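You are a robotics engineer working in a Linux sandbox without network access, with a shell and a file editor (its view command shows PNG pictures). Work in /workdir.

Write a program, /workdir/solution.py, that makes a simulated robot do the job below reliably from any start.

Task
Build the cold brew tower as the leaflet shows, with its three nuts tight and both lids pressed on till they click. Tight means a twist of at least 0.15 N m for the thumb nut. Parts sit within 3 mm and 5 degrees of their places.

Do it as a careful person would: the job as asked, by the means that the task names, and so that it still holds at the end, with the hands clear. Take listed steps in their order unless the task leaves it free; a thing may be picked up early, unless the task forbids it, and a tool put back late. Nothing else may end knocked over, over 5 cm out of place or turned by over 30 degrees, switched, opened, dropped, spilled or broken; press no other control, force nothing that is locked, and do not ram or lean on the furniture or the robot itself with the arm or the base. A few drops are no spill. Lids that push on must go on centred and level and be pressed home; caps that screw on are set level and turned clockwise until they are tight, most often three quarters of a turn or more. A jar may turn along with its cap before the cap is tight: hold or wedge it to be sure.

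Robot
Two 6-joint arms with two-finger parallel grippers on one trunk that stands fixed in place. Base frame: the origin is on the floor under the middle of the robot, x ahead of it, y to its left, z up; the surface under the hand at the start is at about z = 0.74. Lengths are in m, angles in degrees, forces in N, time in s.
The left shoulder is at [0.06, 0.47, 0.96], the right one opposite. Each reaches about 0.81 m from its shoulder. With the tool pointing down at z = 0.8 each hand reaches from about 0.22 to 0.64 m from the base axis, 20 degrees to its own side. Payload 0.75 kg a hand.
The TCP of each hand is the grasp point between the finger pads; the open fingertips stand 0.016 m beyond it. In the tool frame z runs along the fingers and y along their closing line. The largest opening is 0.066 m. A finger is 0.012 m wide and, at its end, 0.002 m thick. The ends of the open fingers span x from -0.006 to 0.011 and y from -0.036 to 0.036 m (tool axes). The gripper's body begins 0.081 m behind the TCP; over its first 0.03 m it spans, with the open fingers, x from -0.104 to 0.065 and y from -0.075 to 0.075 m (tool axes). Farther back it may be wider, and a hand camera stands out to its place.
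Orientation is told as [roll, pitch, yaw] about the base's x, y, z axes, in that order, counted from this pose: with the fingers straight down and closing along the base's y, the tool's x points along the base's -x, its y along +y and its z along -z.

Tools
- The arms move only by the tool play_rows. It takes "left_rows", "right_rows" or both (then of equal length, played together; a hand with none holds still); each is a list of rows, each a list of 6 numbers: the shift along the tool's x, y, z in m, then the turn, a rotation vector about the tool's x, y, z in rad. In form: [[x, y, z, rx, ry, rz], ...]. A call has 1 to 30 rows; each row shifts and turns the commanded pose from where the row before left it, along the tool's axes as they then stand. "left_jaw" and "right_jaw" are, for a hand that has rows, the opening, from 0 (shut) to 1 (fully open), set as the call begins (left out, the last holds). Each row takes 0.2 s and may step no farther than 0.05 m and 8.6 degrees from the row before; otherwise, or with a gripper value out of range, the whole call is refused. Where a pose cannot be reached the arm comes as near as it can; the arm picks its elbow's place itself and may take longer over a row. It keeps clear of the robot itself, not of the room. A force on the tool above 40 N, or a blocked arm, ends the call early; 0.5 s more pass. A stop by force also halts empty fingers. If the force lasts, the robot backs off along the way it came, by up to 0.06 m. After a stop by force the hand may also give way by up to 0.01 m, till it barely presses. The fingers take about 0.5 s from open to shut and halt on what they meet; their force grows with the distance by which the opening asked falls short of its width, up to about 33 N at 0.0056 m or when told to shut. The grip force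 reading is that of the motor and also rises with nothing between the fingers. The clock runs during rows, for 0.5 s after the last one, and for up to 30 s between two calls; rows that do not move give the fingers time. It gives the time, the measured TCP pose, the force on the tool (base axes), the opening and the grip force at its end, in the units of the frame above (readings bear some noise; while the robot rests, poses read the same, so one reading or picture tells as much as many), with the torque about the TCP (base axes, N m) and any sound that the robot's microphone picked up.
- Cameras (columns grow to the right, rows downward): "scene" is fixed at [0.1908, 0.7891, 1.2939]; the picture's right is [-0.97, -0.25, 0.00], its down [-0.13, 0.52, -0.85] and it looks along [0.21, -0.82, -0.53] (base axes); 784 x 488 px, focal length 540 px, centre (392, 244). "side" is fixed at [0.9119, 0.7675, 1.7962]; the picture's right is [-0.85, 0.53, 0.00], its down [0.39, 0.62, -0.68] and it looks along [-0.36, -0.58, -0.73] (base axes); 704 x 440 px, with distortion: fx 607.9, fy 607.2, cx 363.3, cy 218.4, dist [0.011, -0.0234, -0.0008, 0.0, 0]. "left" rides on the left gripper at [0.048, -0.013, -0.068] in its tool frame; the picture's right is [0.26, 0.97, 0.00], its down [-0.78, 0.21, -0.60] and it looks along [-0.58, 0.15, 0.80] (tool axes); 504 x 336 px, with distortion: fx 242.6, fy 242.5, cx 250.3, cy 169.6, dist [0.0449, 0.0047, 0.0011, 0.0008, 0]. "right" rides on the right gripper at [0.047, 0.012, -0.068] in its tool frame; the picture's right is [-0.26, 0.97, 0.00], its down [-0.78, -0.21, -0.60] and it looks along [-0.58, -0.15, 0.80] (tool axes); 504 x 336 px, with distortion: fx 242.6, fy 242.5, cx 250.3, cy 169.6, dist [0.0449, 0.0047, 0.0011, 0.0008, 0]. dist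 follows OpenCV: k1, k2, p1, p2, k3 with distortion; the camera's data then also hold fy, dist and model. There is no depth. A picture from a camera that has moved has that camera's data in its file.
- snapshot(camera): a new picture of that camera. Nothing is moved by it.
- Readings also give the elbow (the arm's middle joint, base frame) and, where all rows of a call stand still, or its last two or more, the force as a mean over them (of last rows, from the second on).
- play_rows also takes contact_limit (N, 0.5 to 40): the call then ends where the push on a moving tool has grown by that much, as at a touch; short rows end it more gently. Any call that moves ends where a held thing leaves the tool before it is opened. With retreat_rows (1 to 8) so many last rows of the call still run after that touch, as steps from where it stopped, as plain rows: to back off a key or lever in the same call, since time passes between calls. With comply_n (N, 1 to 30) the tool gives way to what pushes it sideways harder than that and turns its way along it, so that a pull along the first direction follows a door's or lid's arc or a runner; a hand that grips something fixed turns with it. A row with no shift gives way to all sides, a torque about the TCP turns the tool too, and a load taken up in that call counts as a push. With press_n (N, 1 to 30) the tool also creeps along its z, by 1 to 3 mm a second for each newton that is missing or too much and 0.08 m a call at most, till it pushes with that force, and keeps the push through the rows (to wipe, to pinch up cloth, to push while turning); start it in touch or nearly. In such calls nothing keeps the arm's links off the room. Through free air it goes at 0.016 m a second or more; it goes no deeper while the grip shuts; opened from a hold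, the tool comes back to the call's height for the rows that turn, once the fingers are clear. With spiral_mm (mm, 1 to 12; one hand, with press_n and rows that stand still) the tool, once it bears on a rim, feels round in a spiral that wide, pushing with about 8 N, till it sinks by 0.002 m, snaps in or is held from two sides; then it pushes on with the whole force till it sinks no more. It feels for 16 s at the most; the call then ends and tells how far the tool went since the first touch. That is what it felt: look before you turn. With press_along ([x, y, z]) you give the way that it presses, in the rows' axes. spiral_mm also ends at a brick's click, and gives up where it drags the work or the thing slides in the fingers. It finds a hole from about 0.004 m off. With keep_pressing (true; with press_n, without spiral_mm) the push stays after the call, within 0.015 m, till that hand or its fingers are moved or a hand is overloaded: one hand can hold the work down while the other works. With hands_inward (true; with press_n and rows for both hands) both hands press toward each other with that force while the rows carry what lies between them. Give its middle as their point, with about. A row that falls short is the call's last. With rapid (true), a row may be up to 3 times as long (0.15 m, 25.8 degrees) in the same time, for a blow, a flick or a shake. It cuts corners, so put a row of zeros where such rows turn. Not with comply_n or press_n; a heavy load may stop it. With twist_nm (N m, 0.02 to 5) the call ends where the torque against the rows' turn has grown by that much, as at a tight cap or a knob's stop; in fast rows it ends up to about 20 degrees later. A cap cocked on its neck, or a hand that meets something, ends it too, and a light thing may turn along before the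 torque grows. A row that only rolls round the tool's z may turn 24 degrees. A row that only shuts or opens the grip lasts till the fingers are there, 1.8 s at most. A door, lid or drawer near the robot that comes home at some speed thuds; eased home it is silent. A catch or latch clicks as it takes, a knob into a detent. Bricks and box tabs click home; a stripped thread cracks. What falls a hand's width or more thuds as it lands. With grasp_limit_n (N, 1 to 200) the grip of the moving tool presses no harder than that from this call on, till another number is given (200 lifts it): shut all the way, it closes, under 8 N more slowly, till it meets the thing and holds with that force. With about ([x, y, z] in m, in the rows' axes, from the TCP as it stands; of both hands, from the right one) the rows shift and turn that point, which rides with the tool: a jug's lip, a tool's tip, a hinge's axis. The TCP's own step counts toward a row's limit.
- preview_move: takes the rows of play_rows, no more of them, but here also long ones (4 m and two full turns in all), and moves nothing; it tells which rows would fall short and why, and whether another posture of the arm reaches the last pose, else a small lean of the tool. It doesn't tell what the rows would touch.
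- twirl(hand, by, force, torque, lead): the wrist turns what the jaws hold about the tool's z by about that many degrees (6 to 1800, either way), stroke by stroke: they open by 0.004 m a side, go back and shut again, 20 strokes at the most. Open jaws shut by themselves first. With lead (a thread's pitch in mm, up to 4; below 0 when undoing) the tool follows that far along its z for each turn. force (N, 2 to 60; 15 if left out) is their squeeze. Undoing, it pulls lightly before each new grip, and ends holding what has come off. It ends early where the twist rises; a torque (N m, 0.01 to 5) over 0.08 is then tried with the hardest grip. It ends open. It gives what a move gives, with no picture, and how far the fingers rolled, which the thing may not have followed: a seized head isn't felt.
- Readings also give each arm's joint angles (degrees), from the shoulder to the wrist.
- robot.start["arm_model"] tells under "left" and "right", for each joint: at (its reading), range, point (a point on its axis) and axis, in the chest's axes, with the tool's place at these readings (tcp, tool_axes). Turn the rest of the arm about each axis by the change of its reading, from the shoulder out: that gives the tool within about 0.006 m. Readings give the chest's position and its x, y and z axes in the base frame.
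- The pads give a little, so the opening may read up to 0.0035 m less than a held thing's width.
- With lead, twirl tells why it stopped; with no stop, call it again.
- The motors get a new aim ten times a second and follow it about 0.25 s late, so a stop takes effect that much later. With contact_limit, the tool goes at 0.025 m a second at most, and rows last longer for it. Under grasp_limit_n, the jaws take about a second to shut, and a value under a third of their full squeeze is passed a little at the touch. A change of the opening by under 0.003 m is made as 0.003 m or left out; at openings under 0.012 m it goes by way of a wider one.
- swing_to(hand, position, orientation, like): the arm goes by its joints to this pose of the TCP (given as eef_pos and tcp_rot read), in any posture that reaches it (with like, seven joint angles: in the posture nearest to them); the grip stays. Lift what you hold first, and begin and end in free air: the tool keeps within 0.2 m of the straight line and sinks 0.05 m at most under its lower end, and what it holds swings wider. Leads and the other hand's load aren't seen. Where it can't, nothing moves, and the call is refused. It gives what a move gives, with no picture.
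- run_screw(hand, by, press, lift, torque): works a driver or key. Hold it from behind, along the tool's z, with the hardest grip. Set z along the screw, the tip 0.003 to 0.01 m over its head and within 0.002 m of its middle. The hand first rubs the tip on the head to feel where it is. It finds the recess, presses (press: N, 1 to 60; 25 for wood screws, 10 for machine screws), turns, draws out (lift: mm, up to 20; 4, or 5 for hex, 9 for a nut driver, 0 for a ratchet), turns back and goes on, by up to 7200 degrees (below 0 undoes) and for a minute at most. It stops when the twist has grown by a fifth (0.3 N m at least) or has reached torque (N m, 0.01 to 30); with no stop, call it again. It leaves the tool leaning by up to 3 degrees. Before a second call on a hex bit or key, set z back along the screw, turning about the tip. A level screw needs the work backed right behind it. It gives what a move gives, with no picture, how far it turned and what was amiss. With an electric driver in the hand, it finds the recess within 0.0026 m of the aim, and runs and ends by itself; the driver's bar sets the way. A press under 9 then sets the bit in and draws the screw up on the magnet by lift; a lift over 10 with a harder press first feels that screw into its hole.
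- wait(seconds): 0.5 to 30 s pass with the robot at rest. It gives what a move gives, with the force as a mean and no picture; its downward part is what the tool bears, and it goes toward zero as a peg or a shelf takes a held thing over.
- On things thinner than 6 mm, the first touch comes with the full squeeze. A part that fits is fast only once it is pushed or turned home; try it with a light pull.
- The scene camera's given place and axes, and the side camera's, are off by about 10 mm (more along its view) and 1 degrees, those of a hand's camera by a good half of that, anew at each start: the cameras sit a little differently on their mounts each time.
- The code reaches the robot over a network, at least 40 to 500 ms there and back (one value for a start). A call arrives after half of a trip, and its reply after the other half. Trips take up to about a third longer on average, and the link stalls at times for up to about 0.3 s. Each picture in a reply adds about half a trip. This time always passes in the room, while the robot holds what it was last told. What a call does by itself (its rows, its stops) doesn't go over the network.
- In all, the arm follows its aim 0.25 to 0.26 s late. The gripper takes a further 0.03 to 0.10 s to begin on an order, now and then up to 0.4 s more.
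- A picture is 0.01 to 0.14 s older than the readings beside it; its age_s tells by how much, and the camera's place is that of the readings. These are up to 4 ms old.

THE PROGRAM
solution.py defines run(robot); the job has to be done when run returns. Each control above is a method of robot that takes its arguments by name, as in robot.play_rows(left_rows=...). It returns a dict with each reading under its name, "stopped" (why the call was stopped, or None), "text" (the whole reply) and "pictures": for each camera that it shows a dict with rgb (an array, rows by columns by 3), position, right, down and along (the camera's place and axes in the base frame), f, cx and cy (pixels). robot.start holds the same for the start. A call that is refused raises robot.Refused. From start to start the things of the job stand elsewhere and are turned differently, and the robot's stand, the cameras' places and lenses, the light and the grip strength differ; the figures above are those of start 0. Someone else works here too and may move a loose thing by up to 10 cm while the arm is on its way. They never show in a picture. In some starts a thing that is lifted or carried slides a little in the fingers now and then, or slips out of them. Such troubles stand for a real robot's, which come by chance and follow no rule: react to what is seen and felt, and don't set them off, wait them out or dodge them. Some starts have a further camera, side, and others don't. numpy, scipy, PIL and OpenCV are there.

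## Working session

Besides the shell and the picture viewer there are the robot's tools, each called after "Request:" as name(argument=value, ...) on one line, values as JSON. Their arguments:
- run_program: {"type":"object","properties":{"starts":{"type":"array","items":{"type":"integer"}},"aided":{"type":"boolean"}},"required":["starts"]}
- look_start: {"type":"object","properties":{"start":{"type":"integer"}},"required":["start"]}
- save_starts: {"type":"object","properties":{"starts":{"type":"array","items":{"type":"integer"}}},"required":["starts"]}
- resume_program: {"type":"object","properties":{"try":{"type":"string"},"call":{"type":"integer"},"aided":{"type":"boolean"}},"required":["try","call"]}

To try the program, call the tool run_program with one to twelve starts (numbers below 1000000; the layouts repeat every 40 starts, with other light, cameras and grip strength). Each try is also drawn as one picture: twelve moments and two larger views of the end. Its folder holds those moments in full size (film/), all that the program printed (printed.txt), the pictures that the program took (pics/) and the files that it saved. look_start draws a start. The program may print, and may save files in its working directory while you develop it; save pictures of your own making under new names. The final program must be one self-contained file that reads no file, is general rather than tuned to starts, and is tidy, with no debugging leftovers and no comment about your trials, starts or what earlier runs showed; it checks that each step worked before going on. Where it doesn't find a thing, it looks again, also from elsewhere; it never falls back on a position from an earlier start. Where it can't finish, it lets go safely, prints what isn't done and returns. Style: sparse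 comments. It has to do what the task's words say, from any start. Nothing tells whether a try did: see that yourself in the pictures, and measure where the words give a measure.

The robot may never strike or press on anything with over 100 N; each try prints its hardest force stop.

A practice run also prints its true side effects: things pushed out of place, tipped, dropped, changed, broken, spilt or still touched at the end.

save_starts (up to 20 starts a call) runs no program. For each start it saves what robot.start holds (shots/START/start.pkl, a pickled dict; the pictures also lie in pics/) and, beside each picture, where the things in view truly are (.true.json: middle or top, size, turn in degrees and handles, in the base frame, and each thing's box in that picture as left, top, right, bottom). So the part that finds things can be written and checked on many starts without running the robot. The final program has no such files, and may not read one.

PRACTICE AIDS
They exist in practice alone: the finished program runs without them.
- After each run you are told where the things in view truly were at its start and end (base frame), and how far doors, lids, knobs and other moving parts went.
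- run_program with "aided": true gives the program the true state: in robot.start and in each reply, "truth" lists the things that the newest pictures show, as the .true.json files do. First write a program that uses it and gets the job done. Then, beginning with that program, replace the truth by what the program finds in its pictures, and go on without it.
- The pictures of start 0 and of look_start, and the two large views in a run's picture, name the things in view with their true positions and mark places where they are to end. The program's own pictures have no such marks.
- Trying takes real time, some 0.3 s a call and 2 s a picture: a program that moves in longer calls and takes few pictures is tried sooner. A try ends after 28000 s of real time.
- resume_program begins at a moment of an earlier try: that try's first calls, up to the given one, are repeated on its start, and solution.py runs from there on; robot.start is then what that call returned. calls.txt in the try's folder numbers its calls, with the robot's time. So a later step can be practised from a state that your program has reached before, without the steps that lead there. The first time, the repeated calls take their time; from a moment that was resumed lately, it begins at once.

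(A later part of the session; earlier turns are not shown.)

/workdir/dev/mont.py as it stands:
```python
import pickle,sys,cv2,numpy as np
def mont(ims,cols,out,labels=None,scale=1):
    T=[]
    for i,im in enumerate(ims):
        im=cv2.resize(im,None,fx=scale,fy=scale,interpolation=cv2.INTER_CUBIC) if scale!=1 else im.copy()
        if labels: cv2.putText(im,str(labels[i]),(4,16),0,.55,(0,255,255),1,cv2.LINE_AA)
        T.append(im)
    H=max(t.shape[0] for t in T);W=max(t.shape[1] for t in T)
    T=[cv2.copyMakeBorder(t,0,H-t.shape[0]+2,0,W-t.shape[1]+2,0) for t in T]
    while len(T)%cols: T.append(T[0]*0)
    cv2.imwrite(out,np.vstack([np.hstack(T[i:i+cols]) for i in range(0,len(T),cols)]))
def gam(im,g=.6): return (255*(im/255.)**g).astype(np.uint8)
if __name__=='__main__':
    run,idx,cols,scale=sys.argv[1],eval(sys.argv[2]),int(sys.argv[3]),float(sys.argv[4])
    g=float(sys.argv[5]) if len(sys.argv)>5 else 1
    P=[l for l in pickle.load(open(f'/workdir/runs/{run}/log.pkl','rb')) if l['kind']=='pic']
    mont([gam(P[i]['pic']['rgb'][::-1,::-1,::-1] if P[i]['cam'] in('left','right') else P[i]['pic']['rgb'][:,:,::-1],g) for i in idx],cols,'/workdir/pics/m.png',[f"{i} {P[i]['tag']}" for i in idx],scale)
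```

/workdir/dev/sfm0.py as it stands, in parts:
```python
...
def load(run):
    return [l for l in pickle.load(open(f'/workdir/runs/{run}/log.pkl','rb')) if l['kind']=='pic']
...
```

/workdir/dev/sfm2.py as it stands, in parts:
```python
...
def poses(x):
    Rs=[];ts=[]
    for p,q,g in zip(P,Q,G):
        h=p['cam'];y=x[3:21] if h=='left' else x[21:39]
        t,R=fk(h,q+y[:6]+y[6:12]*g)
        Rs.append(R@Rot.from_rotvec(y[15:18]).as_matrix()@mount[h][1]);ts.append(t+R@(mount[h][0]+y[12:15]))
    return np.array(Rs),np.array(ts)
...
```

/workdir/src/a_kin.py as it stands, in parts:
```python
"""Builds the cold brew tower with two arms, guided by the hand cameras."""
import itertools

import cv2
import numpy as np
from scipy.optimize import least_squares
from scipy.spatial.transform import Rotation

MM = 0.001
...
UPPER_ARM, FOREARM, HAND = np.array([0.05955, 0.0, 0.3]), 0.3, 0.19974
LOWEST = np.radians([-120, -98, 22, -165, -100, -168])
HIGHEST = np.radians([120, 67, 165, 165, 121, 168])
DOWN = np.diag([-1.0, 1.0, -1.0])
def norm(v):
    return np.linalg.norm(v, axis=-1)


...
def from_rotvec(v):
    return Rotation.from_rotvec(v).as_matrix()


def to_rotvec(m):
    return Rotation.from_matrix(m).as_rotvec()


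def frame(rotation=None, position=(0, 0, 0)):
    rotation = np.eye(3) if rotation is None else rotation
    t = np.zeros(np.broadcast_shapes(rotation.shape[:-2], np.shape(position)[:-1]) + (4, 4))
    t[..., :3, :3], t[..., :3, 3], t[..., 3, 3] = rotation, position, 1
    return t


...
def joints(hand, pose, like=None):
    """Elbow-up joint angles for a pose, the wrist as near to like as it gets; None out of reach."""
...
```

View /workdir/pics/m.png

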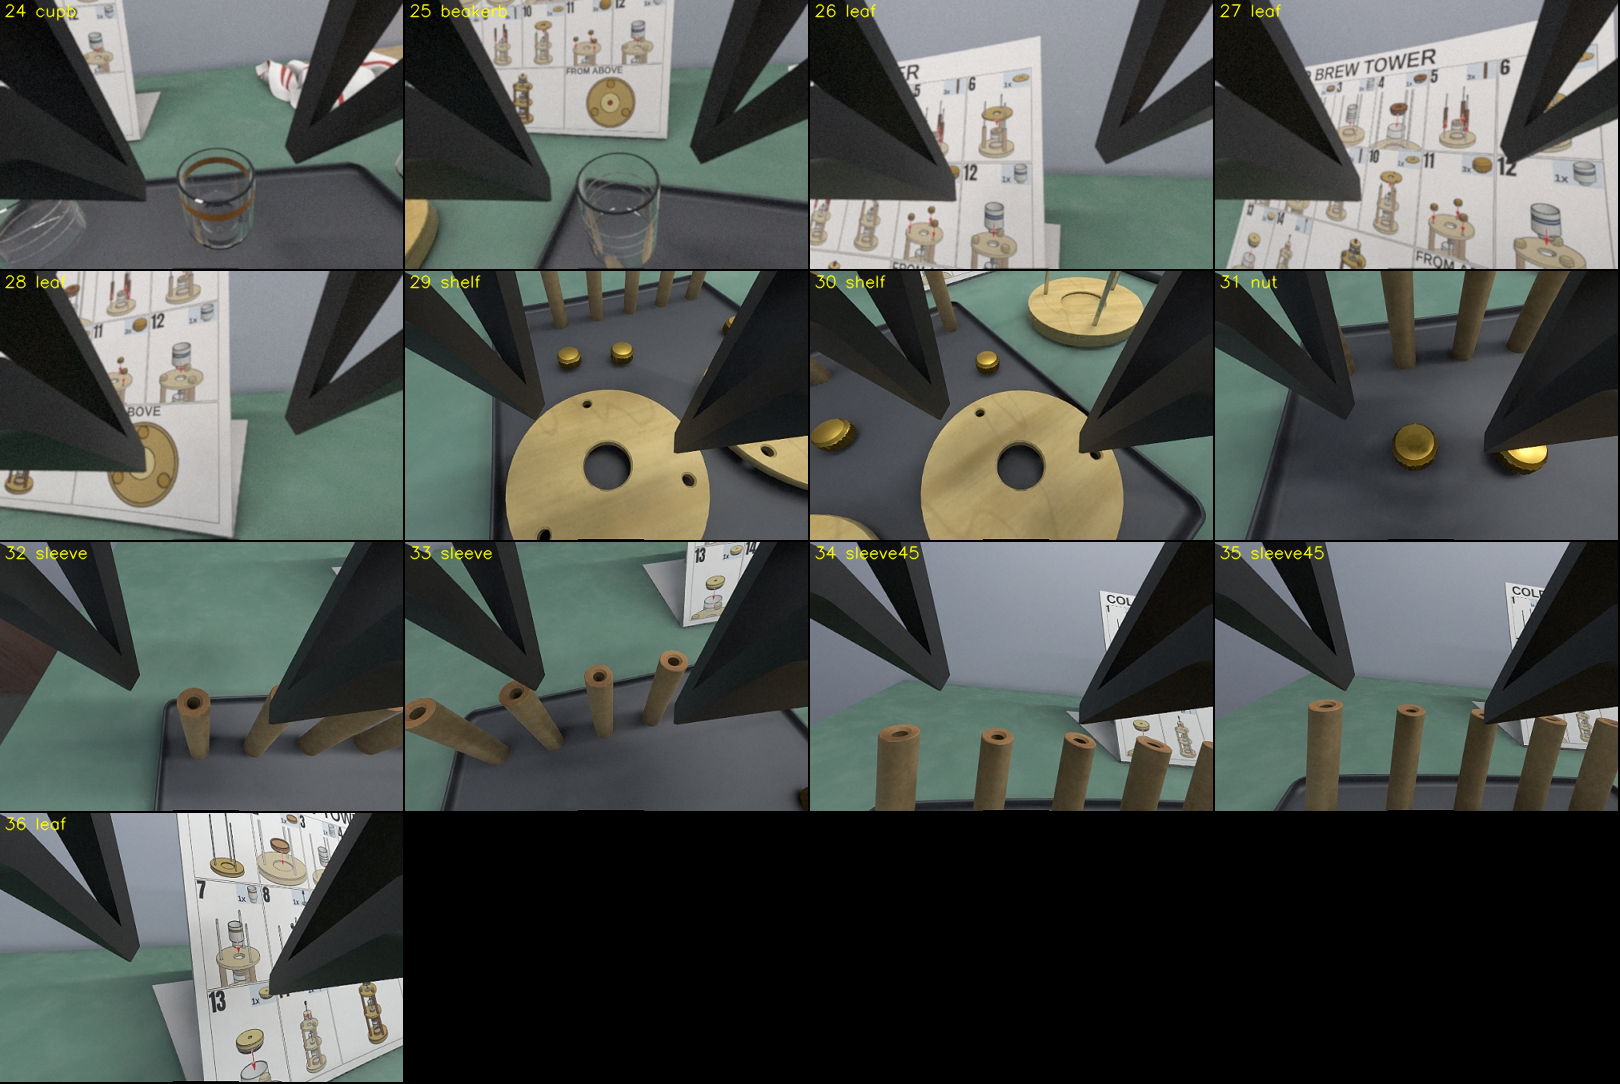

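View /workdir/pics/leaf.png

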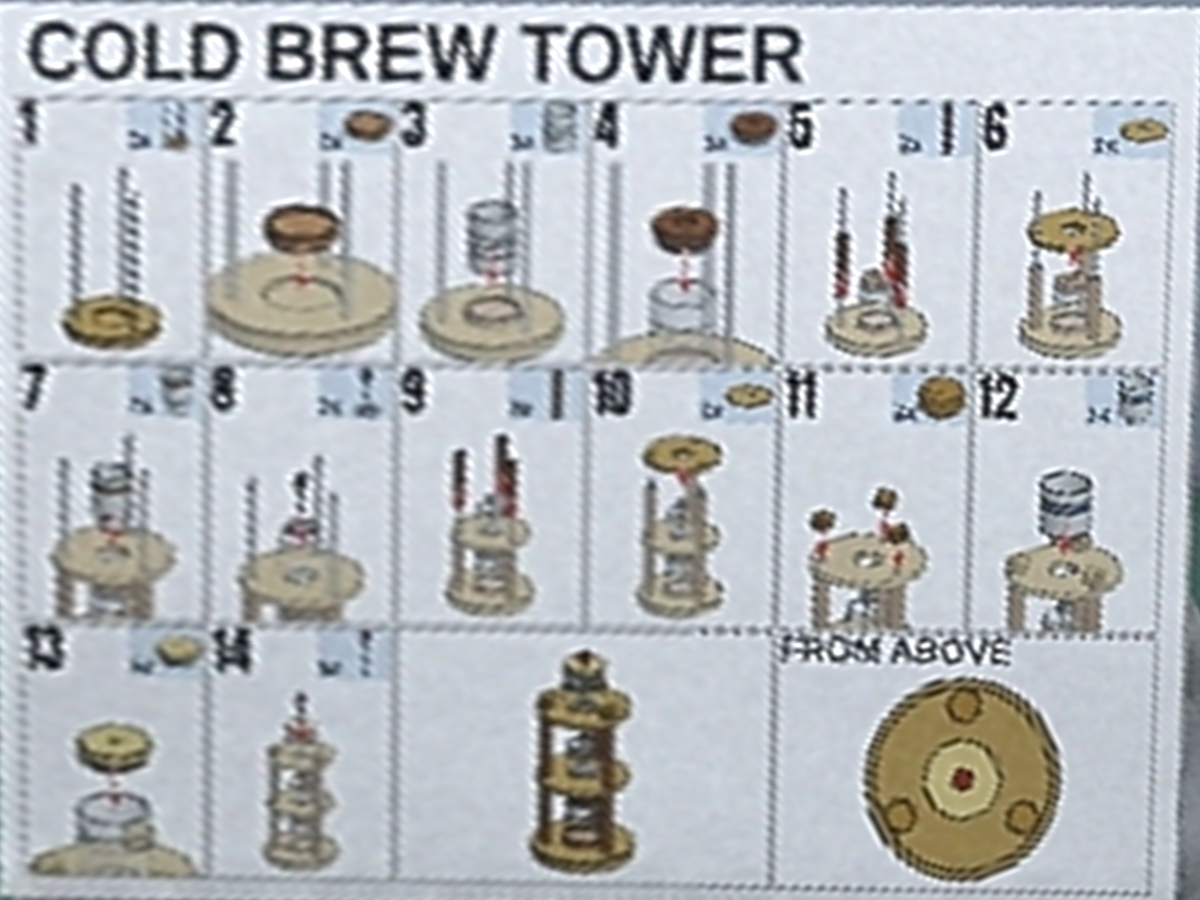

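```bash
cd /workdir; cat dev/sfm1.py dev/sfm2.py dev/sfm3.py dev/sfm4.py; cat dev/ex3.py | head -60
```

```text
from sfm0 import *
run=sys.argv[1]
P=load(run)
M={h:cv2.erode((fmask([p for p in P if p['cam']==h])>60).astype(np.uint8),np.ones((11,11))) for h in SH}
sift=cv2.SIFT_create(1500,contrastThreshold=.015)
F=[]
for p in P:
    g=cv2.cvtColor(p['pic']['rgb'],cv2.COLOR_RGB2GRAY)
    k,d=sift.detectAndCompute(g,M[p['cam']])
    uv=np.array([a.pt for a in k])-.25;d=np.sqrt(d/d.sum(1,keepdims=True)).astype(np.float32)
    F.append((uv,undist(p['pic'],uv),d))
print([len(f[0]) for f in F])
par={}
def find(a):
    while par.setdefault(a,a)!=a: a=par[a]
    return a
E=[]
for i,j in itertools.combinations(range(len(P)),2):
    S=F[i][2]@F[j][2].T;b=S.argmax(1);s=np.sort(S,1)[:,-2:];d=np.sqrt(np.maximum(2-2*s,0))
    ok=np.where((d[:,1]<.8*d[:,0])&(S.argmax(0)[b]==np.arange(len(b))))[0]
    if len(ok)<15: continue
    Ri,Rj=camR(P[i]['pic']),camR(P[j]['pic']);t=P[j]['pic']['position']-P[i]['pic']['position']
    H,inl=cv2.findHomography(F[i][1][ok],F[j][1][b[ok]],cv2.RANSAC,1.2/242)
    if inl is None or inl.sum()<14: continue
    inl=inl.ravel()>0
    E.append((i,j,ok[inl],b[ok[inl]]))
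pickle.dump((F,E),open(f'sfm_{run}.pkl','wb'))
print(len(E),np.bincount([e[0] for e in E]+[e[1] for e in E]))
from sfm0 import *
from scipy.optimize import least_squares
run=sys.argv[1]
P=load(run);F,E=pickle.load(open(f'sfm_{run}.pkl','rb'))
rng=np.random.default_rng(0)
I=[];J=[];A=[];B=[]
for i,j,a,b in E:
    if P[i]['tag']!='cal' or P[j]['tag']!='cal' or len(a)<20: continue
    k=rng.choice(len(a),10,replace=False)
    I+=[i]*10;J+=[j]*10;A.append(F[i][1][a[k]]);B.append(F[j][1][b[k]])
I=np.array(I);J=np.array(J);A=np.vstack(A);B=np.vstack(B);A=np.c_[A,np.ones(len(A))]
print(len(I))
def jq(p):
    h=p['cam'];o=p['o'];q=readq(o,h);return q
Q=[jq(p) for p in P]
mount={}
for h in SH:
    T=[]
    for p,q in zip(P,Q):
        if p['cam']==h:
            R=rpy(p['o'][h+'_tcp_rot']);T.append((R.T@(p['pic']['position']-p['o'][h+'_eef_pos']),R.T@camR(p['pic'])))
    mount[h]=(np.mean([t[0] for t in T],0),Rot.from_matrix([t[1] for t in T]).mean().as_matrix());print(h,mount[h][0],np.std([t[0] for t in T],0)*1000)
def grav(h,q):
    p,R,Jp,Ax=fk(h,q,True)
    ms=[(.8,(Jp[1]+Jp[2])/2,2),(.3,Jp[2]*.65+Jp[3]*.35,3),(.4,Jp[2]*.2+Jp[3]*.8,4),(.2,Jp[3]+R[:,2]*.04,5),(.55,Jp[3]+R@[-.01,0,.1],6)]
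    return np.array([sum(np.cross(c-Jp[j],[0,0,-9.81*m])@Ax[j] for m,c,n in ms if j<n) for j in range(6)])
G=[grav(p['cam'],q) for p,q in zip(P,Q)]
def poses(x):
    Rs=[];ts=[]
    for p,q,g in zip(P,Q,G):
        h=p['cam'];y=x[3:21] if h=='left' else x[21:39]
        t,R=fk(h,q+y[:6]+y[6:12]*g)
        Rs.append(R@Rot.from_rotvec(y[15:18]).as_matrix()@mount[h][1]);ts.append(t+R@(mount[h][0]+y[12:15]))
    return np.array(Rs),np.array(ts)
def res(x):
    Rs,ts=poses(x);n=x[:3]
    d=np.einsum('nij,nj->ni',Rs[I],A);X=ts[I]+d*((1-(ts[I]-[0,0,1])@n)/(d@n))[:,None]
    Y=np.einsum('nij,ni->nj',Rs[J],X-ts[J])
    return np.r_[((Y[:,:2]/Y[:,2:]-B)*242).ravel(),x[3:]/np.tile([.03]*6+[.01]*6+[.005]*3+[.01]*3,2)*3]
n=np.array([.75,0,-.66]);x=np.r_[n/(n@[.7,0,-.26]),np.zeros(36)]
for fs in (20,3,.7):
    r=least_squares(res,x,loss='cauchy',f_scale=fs,x_scale=.01,max_nfev=25);x=r.x
    print(np.median(abs(r.fun)),x[:3]/np.linalg.norm(x[:3]),1/np.linalg.norm(x[:3]))
for y in(x[3:21],x[21:]): print(np.degrees(y[:6]),np.degrees(y[6:12]),y[12:15]*1000,np.degrees(y[15:]))
pickle.dump((x,poses(x),Q,G,mount),open(f'sfm2_{run}.pkl','wb'))
from sfm0 import *
from scipy.optimize import least_squares
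run=sys.argv[1]
P=load(run);x,(Rs,ts),Q,G,mount=pickle.load(open(f'sfm2_{run}.pkl','rb'))
M={h:cv2.erode((fmask([p for p in P if p['cam']==h])>60).astype(np.uint8),np.ones((7,7))) for h in SH}
n=x[:3]/np.linalg.norm(x[:3]);d=1/np.linalg.norm(x[:3])+n[2]
eu=np.cross(n,[0,0,1]);eu/=np.linalg.norm(eu);ev=np.cross(n,eu)
o=np.array([.8,float(sys.argv[2]),.87]);o=o+n*(d-o@n)
S=.001;W,H=600,420
U,V=np.meshgrid((np.arange(W)-W/2)*S,(np.arange(H)-H/2)*S)
X=o+U[...,None]*eu+V[...,None]*ev
def warp(i):
    c=P[i]['pic'];uv=project(c,Rs[i],ts[i],X).astype(np.float32)
    Z=(X-ts[i])@Rs[i];ok=(Z[...,2]>.02)&(np.hypot(Z[...,0],Z[...,1])<1.4*Z[...,2])
    g=cv2.remap(c['rgb'].mean(2).astype(np.float32),uv[...,0],uv[...,1],cv2.INTER_CUBIC)
    m=cv2.remap(M[P[i]['cam']],uv[...,0],uv[...,1],cv2.INTER_NEAREST)*ok
    r=np.linalg.norm(X-ts[i],axis=2);res=r/242/np.maximum(abs((X-ts[i])@n)/r,.05)**.7
    return g,m,res
def norm(g,m):
    m=m.astype(np.float32);b=lambda a:cv2.GaussianBlur(a*m,(0,0),8)/(cv2.GaussianBlur(m,(0,0),8)+1e-6)
    return (g/(b(g)+5)-1)*m
for it in range(3):
    Wp=[warp(i) for i in range(len(P))];N=[norm(g,m) for g,m,r in Wp]
    w=[m*(.001/r)**3*(P[i]['tag']=='cal') for i,(g,m,r) in enumerate(Wp)]
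    ref=sum(a*b for a,b in zip(N,w))/(sum(w)+1e-9);raw=sum(a[0]*b for a,b in zip(Wp,w))/(sum(w)+1e-9)
    cv2.imwrite('../pics/m.png',np.clip(raw,0,255).astype(np.uint8))
    paper=cv2.erode(cv2.morphologyEx((raw>.8*np.percentile(raw,90)).astype(np.uint8),cv2.MORPH_CLOSE,np.ones((41,41)),borderValue=0),np.ones((15,15)))
    pts=cv2.goodFeaturesToTrack(ref.astype(np.float32),400,.02,12,mask=paper,blockSize=9)
    u8=lambda a:np.clip(128+a*200,0,255).astype(np.uint8)
    obs=[]
    for i,(g,m,r) in enumerate(Wp):
        s=np.median(r[m>0])*1000 if m.any() else 1
        rf=cv2.GaussianBlur(ref.astype(np.float32),(0,0),max(.5,.6*s))
        q,st,err=cv2.calcOpticalFlowPyrLK(u8(rf),u8(N[i]),pts,None,winSize=(21,21),maxLevel=1 if it==0 else 0,criteria=(3,30,.005))
        me=cv2.erode(m.astype(np.uint8),np.ones((25,25)));pi=pts.reshape(-1,2).astype(int);q=q.reshape(-1,2)
        k=np.where((st.ravel()>0)&(me[pi[:,1],pi[:,0]]>0))[0]
        cc=[]
        for a in k:
            A=cv2.getRectSubPix(rf,(21,21),tuple(map(float,pts[a,0])));B=cv2.getRectSubPix(N[i].astype(np.float32),(21,21),tuple(map(float,q[a])));cc.append(np.corrcoef(A.ravel(),B.ravel())[0,1])
        k=k[np.array(cc)>.85] if len(k) else k
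        Xq=o+(q[k,:1]-W/2)*S*eu+(q[k,1:]-H/2)*S*ev
        obs.append((k,project(P[i]['pic'],Rs[i],ts[i],Xq)))
    Xp=o+(pts[:,0,:1]-W/2)*S*eu+(pts[:,0,1:]-H/2)*S*ev
    rm=[]
    for i,(k,uv) in enumerate(obs):
        if len(k)<25: continue
        f=lambda y:np.r_[(project(P[i]['pic'],Rs[i]@Rot.from_rotvec(y[:3]).as_matrix(),ts[i]+y[3:],Xp[k])-uv).ravel(),y*30]
        r=least_squares(f,np.zeros(6),loss='cauchy',f_scale=.3);y=r.x
        Rs[i]=Rs[i]@Rot.from_rotvec(y[:3]).as_matrix();ts[i]=ts[i]+y[3:];rm.append(np.median(abs(r.fun)))
    print(it,len(pts),len(rm),np.median(rm))
pickle.dump((obs,Xp,(o,eu,ev,n),Rs,ts),open(f'sfm3_{run}.pkl','wb'))
print([len(k) for k,_ in obs])
from sfm0 import *
from scipy.optimize import least_squares
from scipy.sparse import lil_matrix
run=sys.argv[1]
P=load(run);x0,_,Q,G,mount=pickle.load(open(f'sfm2_{run}.pkl','rb'))
obs,Xp,(o,eu,ev,n),Rs,ts=pickle.load(open(f'sfm3_{run}.pkl','rb'))
U=np.c_[(Xp-o)@eu,(Xp-o)@ev]
good=[i for i in range(len(P)) if len(obs[i][0])>=40]
# free bundle by alternation with a homography gauge on the points
def X3(U): return o+U[:,:1]*eu+U[:,1:]*ev
def f(x):
    u=U+x[:2*len(U)].reshape(-1,2);X=X3(u);y=x[2*len(U):].reshape(-1,6)
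    Rm=Rot.from_rotvec(y[:,:3]).as_matrix()
    return np.r_[np.concatenate([(project(P[i]['pic'],Rs[i]@Rm[a],ts[i]+y[a,3:],X[obs[i][0]])-obs[i][1]).ravel() for a,i in enumerate(good)]),x[:2*len(U)]*10]
nres=sum(2*len(obs[i][0]) for i in good);N=2*len(U)+6*len(good)
x=np.zeros(N)
from scipy.sparse import csr_matrix
rows_p=np.concatenate([np.repeat(obs[i][0],2) for i in good]);rows_c=np.concatenate([np.full(2*len(obs[i][0]),a) for a,i in enumerate(good)])
for it in range(5):
    r=f(x);I=[];J=[];V=[]
    for k in range(8):
        d=np.zeros(N)
        if k<2: d[k:2*len(U):2]=1e-6;col=2*rows_p+k
        else: d[2*len(U)+k-2::6]=1e-6;col=2*len(U)+6*rows_c+k-2
        I.append(np.arange(nres));J.append(col);V.append((f(x+d)-r)[:nres]/1e-6)
    w=1/(1+(r[:nres]/.2)**2)
    A=csr_matrix((np.concatenate(V)*np.tile(np.sqrt(w),8),(np.concatenate(I),np.concatenate(J))),shape=(nres,N))
    Hs=(A.T@A).toarray();g=A.T@(r[:nres]*np.sqrt(w));Hs[np.arange(2*len(U)),np.arange(2*len(U))]+=100;g[:2*len(U)]+=100*x[:2*len(U)]
    x-=np.linalg.solve(Hs+1e-3*np.eye(N),g)
print('bundle',np.median(abs(f(x)[:nres])))
y=x[2*len(U):].reshape(-1,6);info={}
for a,i in enumerate(good):
    Rs[i]=Rs[i]@Rot.from_rotvec(y[a,:3]).as_matrix();ts[i]=ts[i]+y[a,3:];k=2*len(U)+6*a;info[i]=Hs[k:k+6,k:k+6]/.12**2
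pickle.dump((good,Rs,ts,info),open(f'sfm4_{run}.pkl','wb'))
import numpy as np
BODY=np.array([[x,y,z] for x,ys,z in [(0,(-.036,0,.036),.016),(-.03,(-.06,.06),-.05),(.03,(-.06,.06),-.05),(-.03,(-.075,0,.075),-.08),(.03,(-.075,0,.075),-.08),(.065,(-.02,.02),-.07),(-.105,(-.025,.025),-.10),(-.105,(-.025,.025),-.14),(.04,(-.04,.04),-.2),(-.04,(-.04,.04),-.2)] for y in ys])
def clear(h,q,tw):
    p,R,J,_=fk(h,q,True);P=p+BODY@R.T
    P=np.vstack([P,[J[2]+(J[3]-J[2])*t-[0,0,.03] for t in (.5,.75,1)]])
    if P[:,2].min()<.80: return False
    if ((P[:,0]>.38)&(P[:,2]<.875)).any(): return False
    if ((np.hypot(*(P[:,:2]-tw).T)<.11)&(P[:,2]<1.01)).any(): return False
    if ((P[:,0]>.66+(P[:,2]-.74)*.8)&(P[:,2]<1.02)).any(): return False
    if ((np.hypot(*(P[:,:2]-SH[h][:2]).T)<.17)&(P[:,2]<1.05)).any(): return False
    if ((P[:,0]<.25)&(P[:,2]<.93)).any(): return False
    if (P[:,1]*(1 if h=='left' else -1)<-.2).any(): return False
    return True
def run(robot):
  try:
    A={h:Arm(robot,h) for h in SH}
    tw=np.array([t['centre'][:2] for t in robot.start['truth'] if t['name']=='tower base'][0])
    rng=np.random.default_rng(1)
    park={'left':([.3,.55,1.05],aim(10,10)),'right':([.3,-.55,1.05],aim(-10,10))}
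    for h in A:
        A[h].go(A[h].p+[0,0,max(0,1.04-A[h].p[2])]);A[h].jgo(*park[h])
    for h in ['right','left']:
        a=A[h];sg=1 if h=='left' else -1
        n=0
        while n<NPIC:
            p=np.array([rng.uniform(.3,.68),sg*rng.uniform(-.12,.4),rng.uniform(.82,1.12)])
            tgt=np.array([rng.uniform(.5,.8),tw[1]+rng.uniform(-.2,.12),.80])
            d=tgt-p;az=np.degrees(np.arctan2(d[1],d[0]));el=np.degrees(np.arctan2(np.hypot(*d[:2]),-d[2]))
            R=aim(az+sg*15+rng.uniform(-10,10),el-48+rng.uniform(-10,10),rng.uniform(-35,35))
            q=ik(h,p,R)
            if q is None or abs(q[4])<.3 or q[4]<0 or q[4]>2.1 or abs(q[3])>1.3 or q[2]<.35 or q[1]>1.18 or np.linalg.norm(d)<.18: continue
            q0=ik(h,a.p,a.R,a.q)
            if not all(clear(h,q0+(q-q0)*t,tw) for t in np.linspace(0,1,25)): continue
            o=a.jgo(p,R,still=2)
            assert not any('reach' in k for k in o)
            a.snap('cal');n+=1
            if n%8==0:
                for j in range(6):
                    for sgn in (1,-1):
                        dq=np.zeros(6);dq[j]=sgn*(.04 if j<3 else .08)
                        if n%16==0 and clear(h,q+dq,tw):
                            a.rows([fk(h,q+dq)]*3+[fk(h,q)]*3);a.snap(f'back{j}{sgn}')
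        while 1:
            q=ik(h,np.array(park[h][0]),park[h][1]);q0=ik(h,a.p,a.R,a.q)
            if all(clear(h,q0+(q-q0)*t,tw) for t in np.linspace(0,1,25)): break
            q1=q0.copy();q1[1]-=.1;a.jgo(*fk(h,q1))
        a.jgo(*park[h])
  finally: dump()
NPIC=40
```

```bash
cd /workdir/dev; python3 cal0.py; cp ../pics/m.png ../pics/m1.png; python3 mont.py 004_start0 '[0,1,2,3,5,6]' 3 1.1 0.5
```

```text
(no output)
```

View /workdir/pics/m1.png

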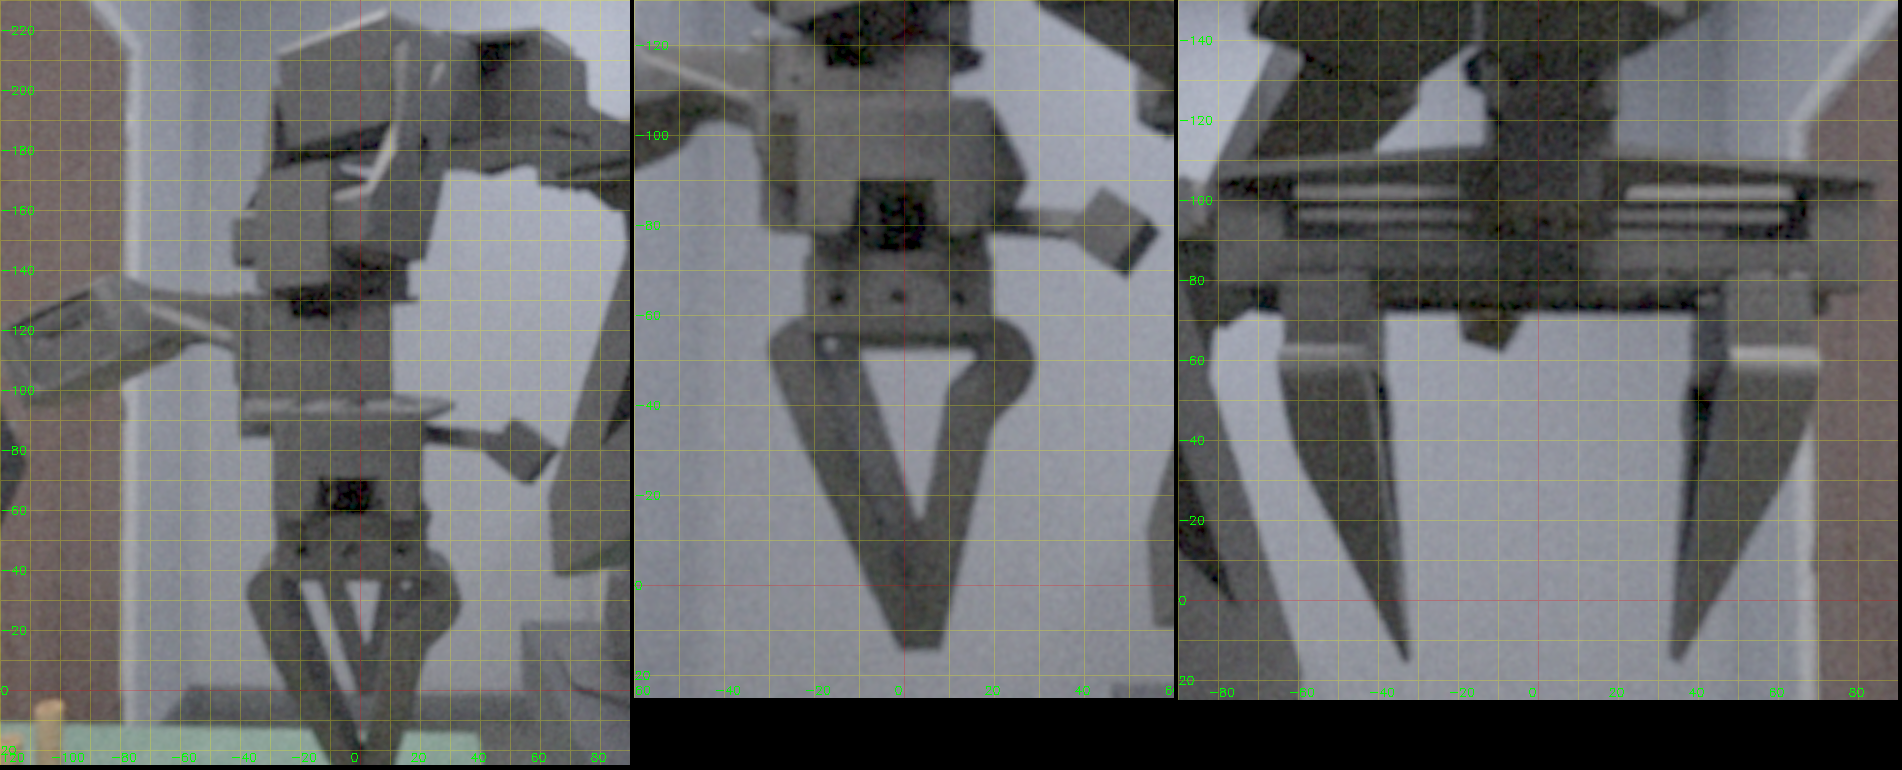

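View /workdir/pics/m.png

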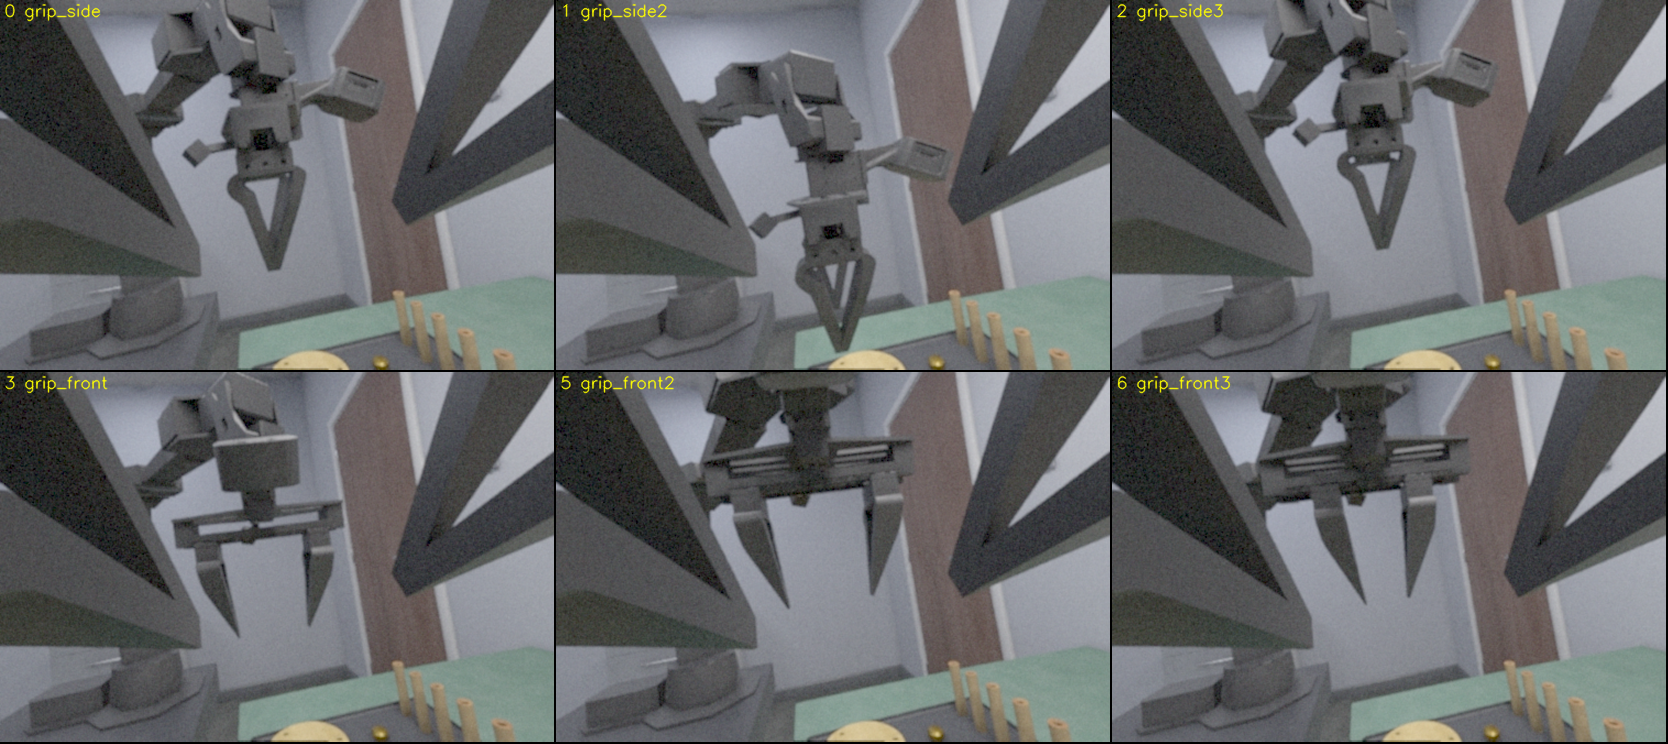

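```bash
cd /workdir; python3 - <<'E'
import pickle,numpy as np,cv2,sys
sys.path.insert(0,'dev')
from mont import *
L=pickle.load(open('runs/005_start0/log.pkl','rb'))
m=[l for l in L if l['kind']=='move'][10]
print({k:v for k,v in m['o'].items() if k!='truth'})
p=[l for l in L if l['kind']=='pic'][10]
print({k:v for k,v in p['pic'].items() if k!='rgb'})
ims=[cv2.resize(pickle.load(open(f'shots/{s}/start.pkl','rb'))['pictures']['side']['rgb'][:,:,::-1],(440,275),interpolation=cv2.INTER_AREA) for s in (1,4,7,8,11,14,17,20,23,26,29,33,34,36,38,39)]
mont(ims,4,'pics/m.png',[1,4,7,8,11,14,17,20,23,26,29,33,34,36,38,39])
E
cat dev/ex4.py | head -40
```

```text
{'stopped': None, 'text': "time: 27.1\nleft_eef_pos: [0.299, 0.5494, 1.0442]\nleft_tcp_rot: [-1.4, -9.3, 10.3]\nleft_wrist_force: [2.3, 0.2, 0.9]\nleft_mean force: [1.66, -0.15, 0.48]\nleft_wrist_torque: [0.02, 0.02, 0.04]\nleft_grip_width: 0.066\nleft_grip_force: 0.0\nleft_joint angles: [-20.8, -26.2, 0.0, 118.9, 3.1, 78.4, -11.1]\nleft_elbow: [-0.014, 0.442, 1.2559]\nright_eef_pos: [0.5278, -0.3564, 1.0299]\nright_tcp_rot: [6.7, 12.2, 59.8]\nright_wrist_force: [0.5, 0.6, 1.2]\nright_mean force: [-1.04, -0.56, 0.76]\nright_wrist_torque: [-0.02, -0.08, 0.06]\nright_grip_width: 0.066\nright_grip_force: 0.1\nright_joint angles: [15.2, 39.0, 0.0, 37.9, -4.1, 116.5, -45.3]\nright_elbow: [0.287, -0.4079, 1.156]\nright joints allow a turn about the tool's z of: [220.0, -130.0]\nchest position: [0.0, 0.0, 0.9599]\nchest axes: [[1.0, 0.0, 0.0], [0.0, 1.0, 0.0], [0.0, 0.0, 1.0]]", 'time': 27.1, 'left_eef_pos': [0.299, 0.5494, 1.0442], 'left_tcp_rot': [-1.4, -9.3, 10.3], 'left_wrist_force': [2.3, 0.2, 0.9], 'left_mean force': [1.66, -0.15, 0.48], 'left_wrist_torque': [0.02, 0.02, 0.04], 'left_grip_width': 0.066, 'left_grip_force':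 0.0, 'left_joint angles': [-20.8, -26.2, 0.0, 118.9, 3.1, 78.4, -11.1], 'left_elbow': [-0.014, 0.442, 1.2559], 'right_eef_pos': [0.5278, -0.3564, 1.0299], 'right_tcp_rot': [6.7, 12.2, 59.8], 'right_wrist_force': [0.5, 0.6, 1.2], 'right_mean force': [-1.04, -0.56, 0.76], 'right_wrist_torque': [-0.02, -0.08, 0.06], 'right_grip_width': 0.066, 'right_grip_force': 0.1, 'right_joint angles': [15.2, 39.0, 0.0, 37.9, -4.1, 116.5, -45.3], 'right_elbow': [0.287, -0.4079, 1.156], "right joints allow a turn about the tool's z of": [220.0, -130.0], 'chest position': [0.0, 0.0, 0.9599], 'chest axes': [[1.0, 0.0, 0.0], [0.0, 1.0, 0.0], [0.0, 0.0, 1.0]]}
{'position': array([ 0.2753, -0.1114,  1.1862]), 'right': array([ 0.5469,  0.8308, -0.1032]), 'down': array([ 0.751 , -0.4323,  0.4991]), 'along': array([ 0.3701, -0.3504, -0.8604]), 'f': 242.6, 'cx': 250.3, 'cy': 169.6, 'fy': 242.5, 'dist': array([0.0449, 0.0047, 0.0011, 0.0008, 0.    ]), 'model': 'radial', 'age_s': 0.043}
def run(robot):
  try:
    L=Arm(robot,'left');a=Arm(robot,'right');h='right'
    def show(tag,o,qc):
        q=readq(o,h);q2=ik(h,np.array(o[h+'_eef_pos']),rpy(o[h+'_tcp_rot']),q)
        print('>>',tag,'dq',np.degrees(q-qc).round(2),'dp',((o[h+'_eef_pos']-fk(h,qc)[0])*1000).round(1),'F',o[h+'_wrist_force'],o[h+'_wrist_torque'],o['time'],o['stopped'],[v for k,v in o.items() if 'reach' in k])
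    def swing(p,R):
        o=robot.swing_to(hand=h,position=[float(x) for x in p],orientation=[float(x) for x in to_rpy(R)]);a.p,a.R=np.array(p),R;a.q=ik(h,a.p,R);show('swing',o,a.q);return o
    def J(qs,tag,ref=None,**kw):
        o=a.rows([fk(h,q) for q in qs],**kw);show(tag,o,qs[-1] if ref is None else ref);return o
    p=np.array([.42,-.33,1.0]);o=swing(p,aim(radial(h,p),20));q=a.q
    # slow ramp of shoulder and elbow
    for j in (0,1,2):
        d=np.zeros(6);d[j]=np.radians(.1)
        for t in [0,5,10,15,16,17,18,18,18,14,12,10,8,7,6,5,4,3,2,1,0,-1]: J([q+d*t],f'ramp j{j} {t}',q)
    # singularity
    p=np.array([.56,-.42,1.0]);swing(p,aim(radial(h,p),50))
    for z in [.96,.93,.90,.87,.92,.96,.87,.97]:
        p[2]=z;o=a.go(p.copy(),step=.015);show('sing',o,ik(h,a.p,a.R))
    # touch
    p=np.array([.38,-.17,.85]);swing(p+[-.03,-.03,.1],aim(radial(h,p),0));a.go(p);a.go(p-[0,0,.07],still=2,right_jaw=0)
    o=a.go(p-[0,0,.12],step=.01,contact_limit=5);print(o['text'][-500:]);show('touch',o,ik(h,a.p,a.R))
    for k in range(2): o=a.go(a.p)
    a.go(a.p+[0,0,.05])
    a.go(a.p-[0,0,.04])
    for k in range(8): a.go(a.p-[0,0,.004])
    a.go(a.p+[0,0,.1])
    rng=np.random.default_rng(0)
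    for a in (a,L):
        h=a.h;sg=1 if h=='left' else -1
        p=np.array([.35,sg*.4,1.05]);swing(p,aim(radial(h,p),20));LOG.append(dict(kind='mark'))
        n=0
        while n<45:
            p=np.array([rng.uniform(.33,.72),sg*rng.uniform(.2,.6),rng.uniform(.90,1.12)])
            R=aim(radial(h,p)+rng.uniform(-30,30),rng.uniform(0,50),rng.uniform(-30,30));q=ik(h,p,R)
            if q is None or q[4]<.3 or q[4]>2 or q[2]<.3 or q[1]>1.1 or (p[0]>.6 and p[1]*sg<.4): continue
            a.jgo(p,R,still=1);n+=1
            if n%3==0:
                d=rng.choice([-1,1],6)*.03
                a.rows([fk(h,q+d*t) for t in (.5,1,1)])
```

View /workdir/pics/m.png

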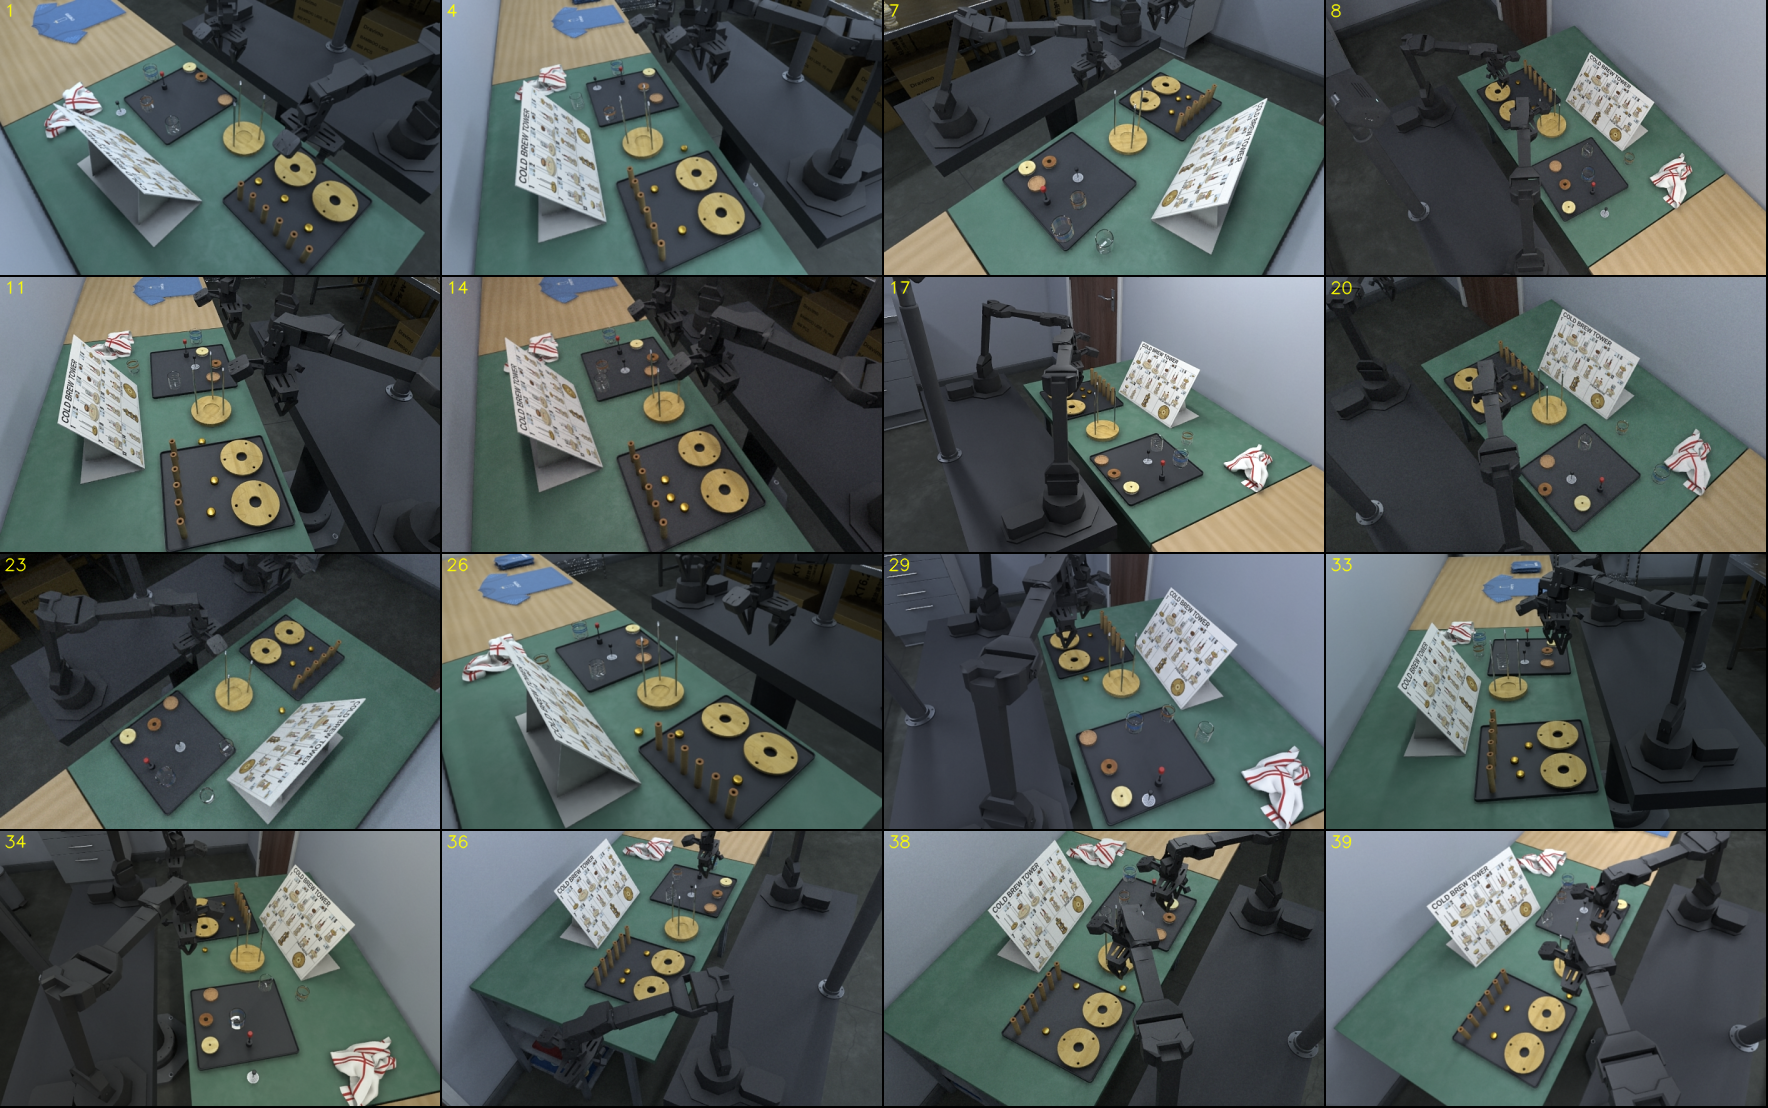

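```bash
cd /workdir/src; python3 - <<'E'
s=open('a_kin.py').read()
s=s.replace('''import itertools

import cv2
import numpy as np
from scipy.optimize import least_squares
from scipy.spatial.transform import Rotation
''','''import functools
import itertools

import cv2
import numpy as np
from scipy import sparse
from scipy.sparse.linalg import spsolve
from scipy.spatial import ConvexHull, cKDTree
from scipy.spatial.transform import Rotation
''')
s=s.replace('''LOWEST = np.radians([-120, -98, 22, -165, -100, -168])
HIGHEST = np.radians([120, 67, 165, 165, 121, 168])''','''LOWEST = np.radians([-110, -60, 22, -160, -80, -162])
HIGHEST = np.radians([110, 66, 160, 160, 119, 162])''')
open('a_kin.py','w').write(s+'''

def twisted(pose, twist):
    """A pose shifted and turned in its own axes."""
    return pose @ frame(from_rotvec(twist[3:]), twist[:3])


def apart(a, b):
    """Distance and angle between two poses."""
    return norm(a[..., :3, 3] - b[..., :3, 3]), norm(to_rotvec(a[..., :3, :3] @ np.swapaxes(b[..., :3, :3], -1, -2)))


def trace(hand, poses, like=None):
    """Joint angles through a row of poses; None if one is out of reach."""
    path = []
    for pose in poses:
        like = joints(hand, pose, like)
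        if like is None:
            return None
        path.append(like)
    return np.array(path)


def leeway(path):
    """The least angle between a path and the ends of the joints' travel."""
    return min((path - LOWEST).min(), (HIGHEST - path).min())
''')
E
python3 - <<'E'
import pickle
s=pickle.load(open('/workdir/shots/0/start.pkl','rb'))
for j in s['arm_model']['right']['joints'] if 'joints' in s['arm_model']['right'] else s['arm_model']['right']: print(j)
print(s.keys())
E
grep -n "swing" /workdir/runs/007_start0/calls.txt | head; grep -A1 -B1 "swing" /workdir/runs/007_start0/calls.txt | cut -c1-200 | head -20
```

```text
at
range
point
axis
slides
tcp
tool_axes
dict_keys(['stopped', 'text', 'time', 'left_eef_pos', 'left_tcp_rot', 'left_wrist_force', 'left_wrist_torque', 'left_grip_width', 'left_grip_force', 'left_joint angles', 'left_elbow', 'right_eef_pos', 'right_tcp_rot', 'right_wrist_force', 'right_wrist_torque', 'right_grip_width', 'right_grip_force', 'right_joint angles', 'right_elbow', 'chest position', 'chest axes', 'pictures', 'arm_model'])
1:1 1.6 s swing_to
68:68 57.0 s swing_to
77:77 70.1 s swing_to
94:94 87.8 s swing_to
155:155 220.8 s swing_to
1 1.6 s swing_to
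2 2.5 s play_rows
--
67 55.4 s play_rows
68 57.0 s swing_to
69 58.2 s play_rows
--
76 68.1 s play_rows
77 70.1 s swing_to
78 71.3 s play_rows
--
93 85.9 s play_rows
94 87.8 s swing_to
95 90.5 s play_rows
--
154 219.1 s play_rows
155 220.8 s swing_to
156 223.0 s play_rows
```

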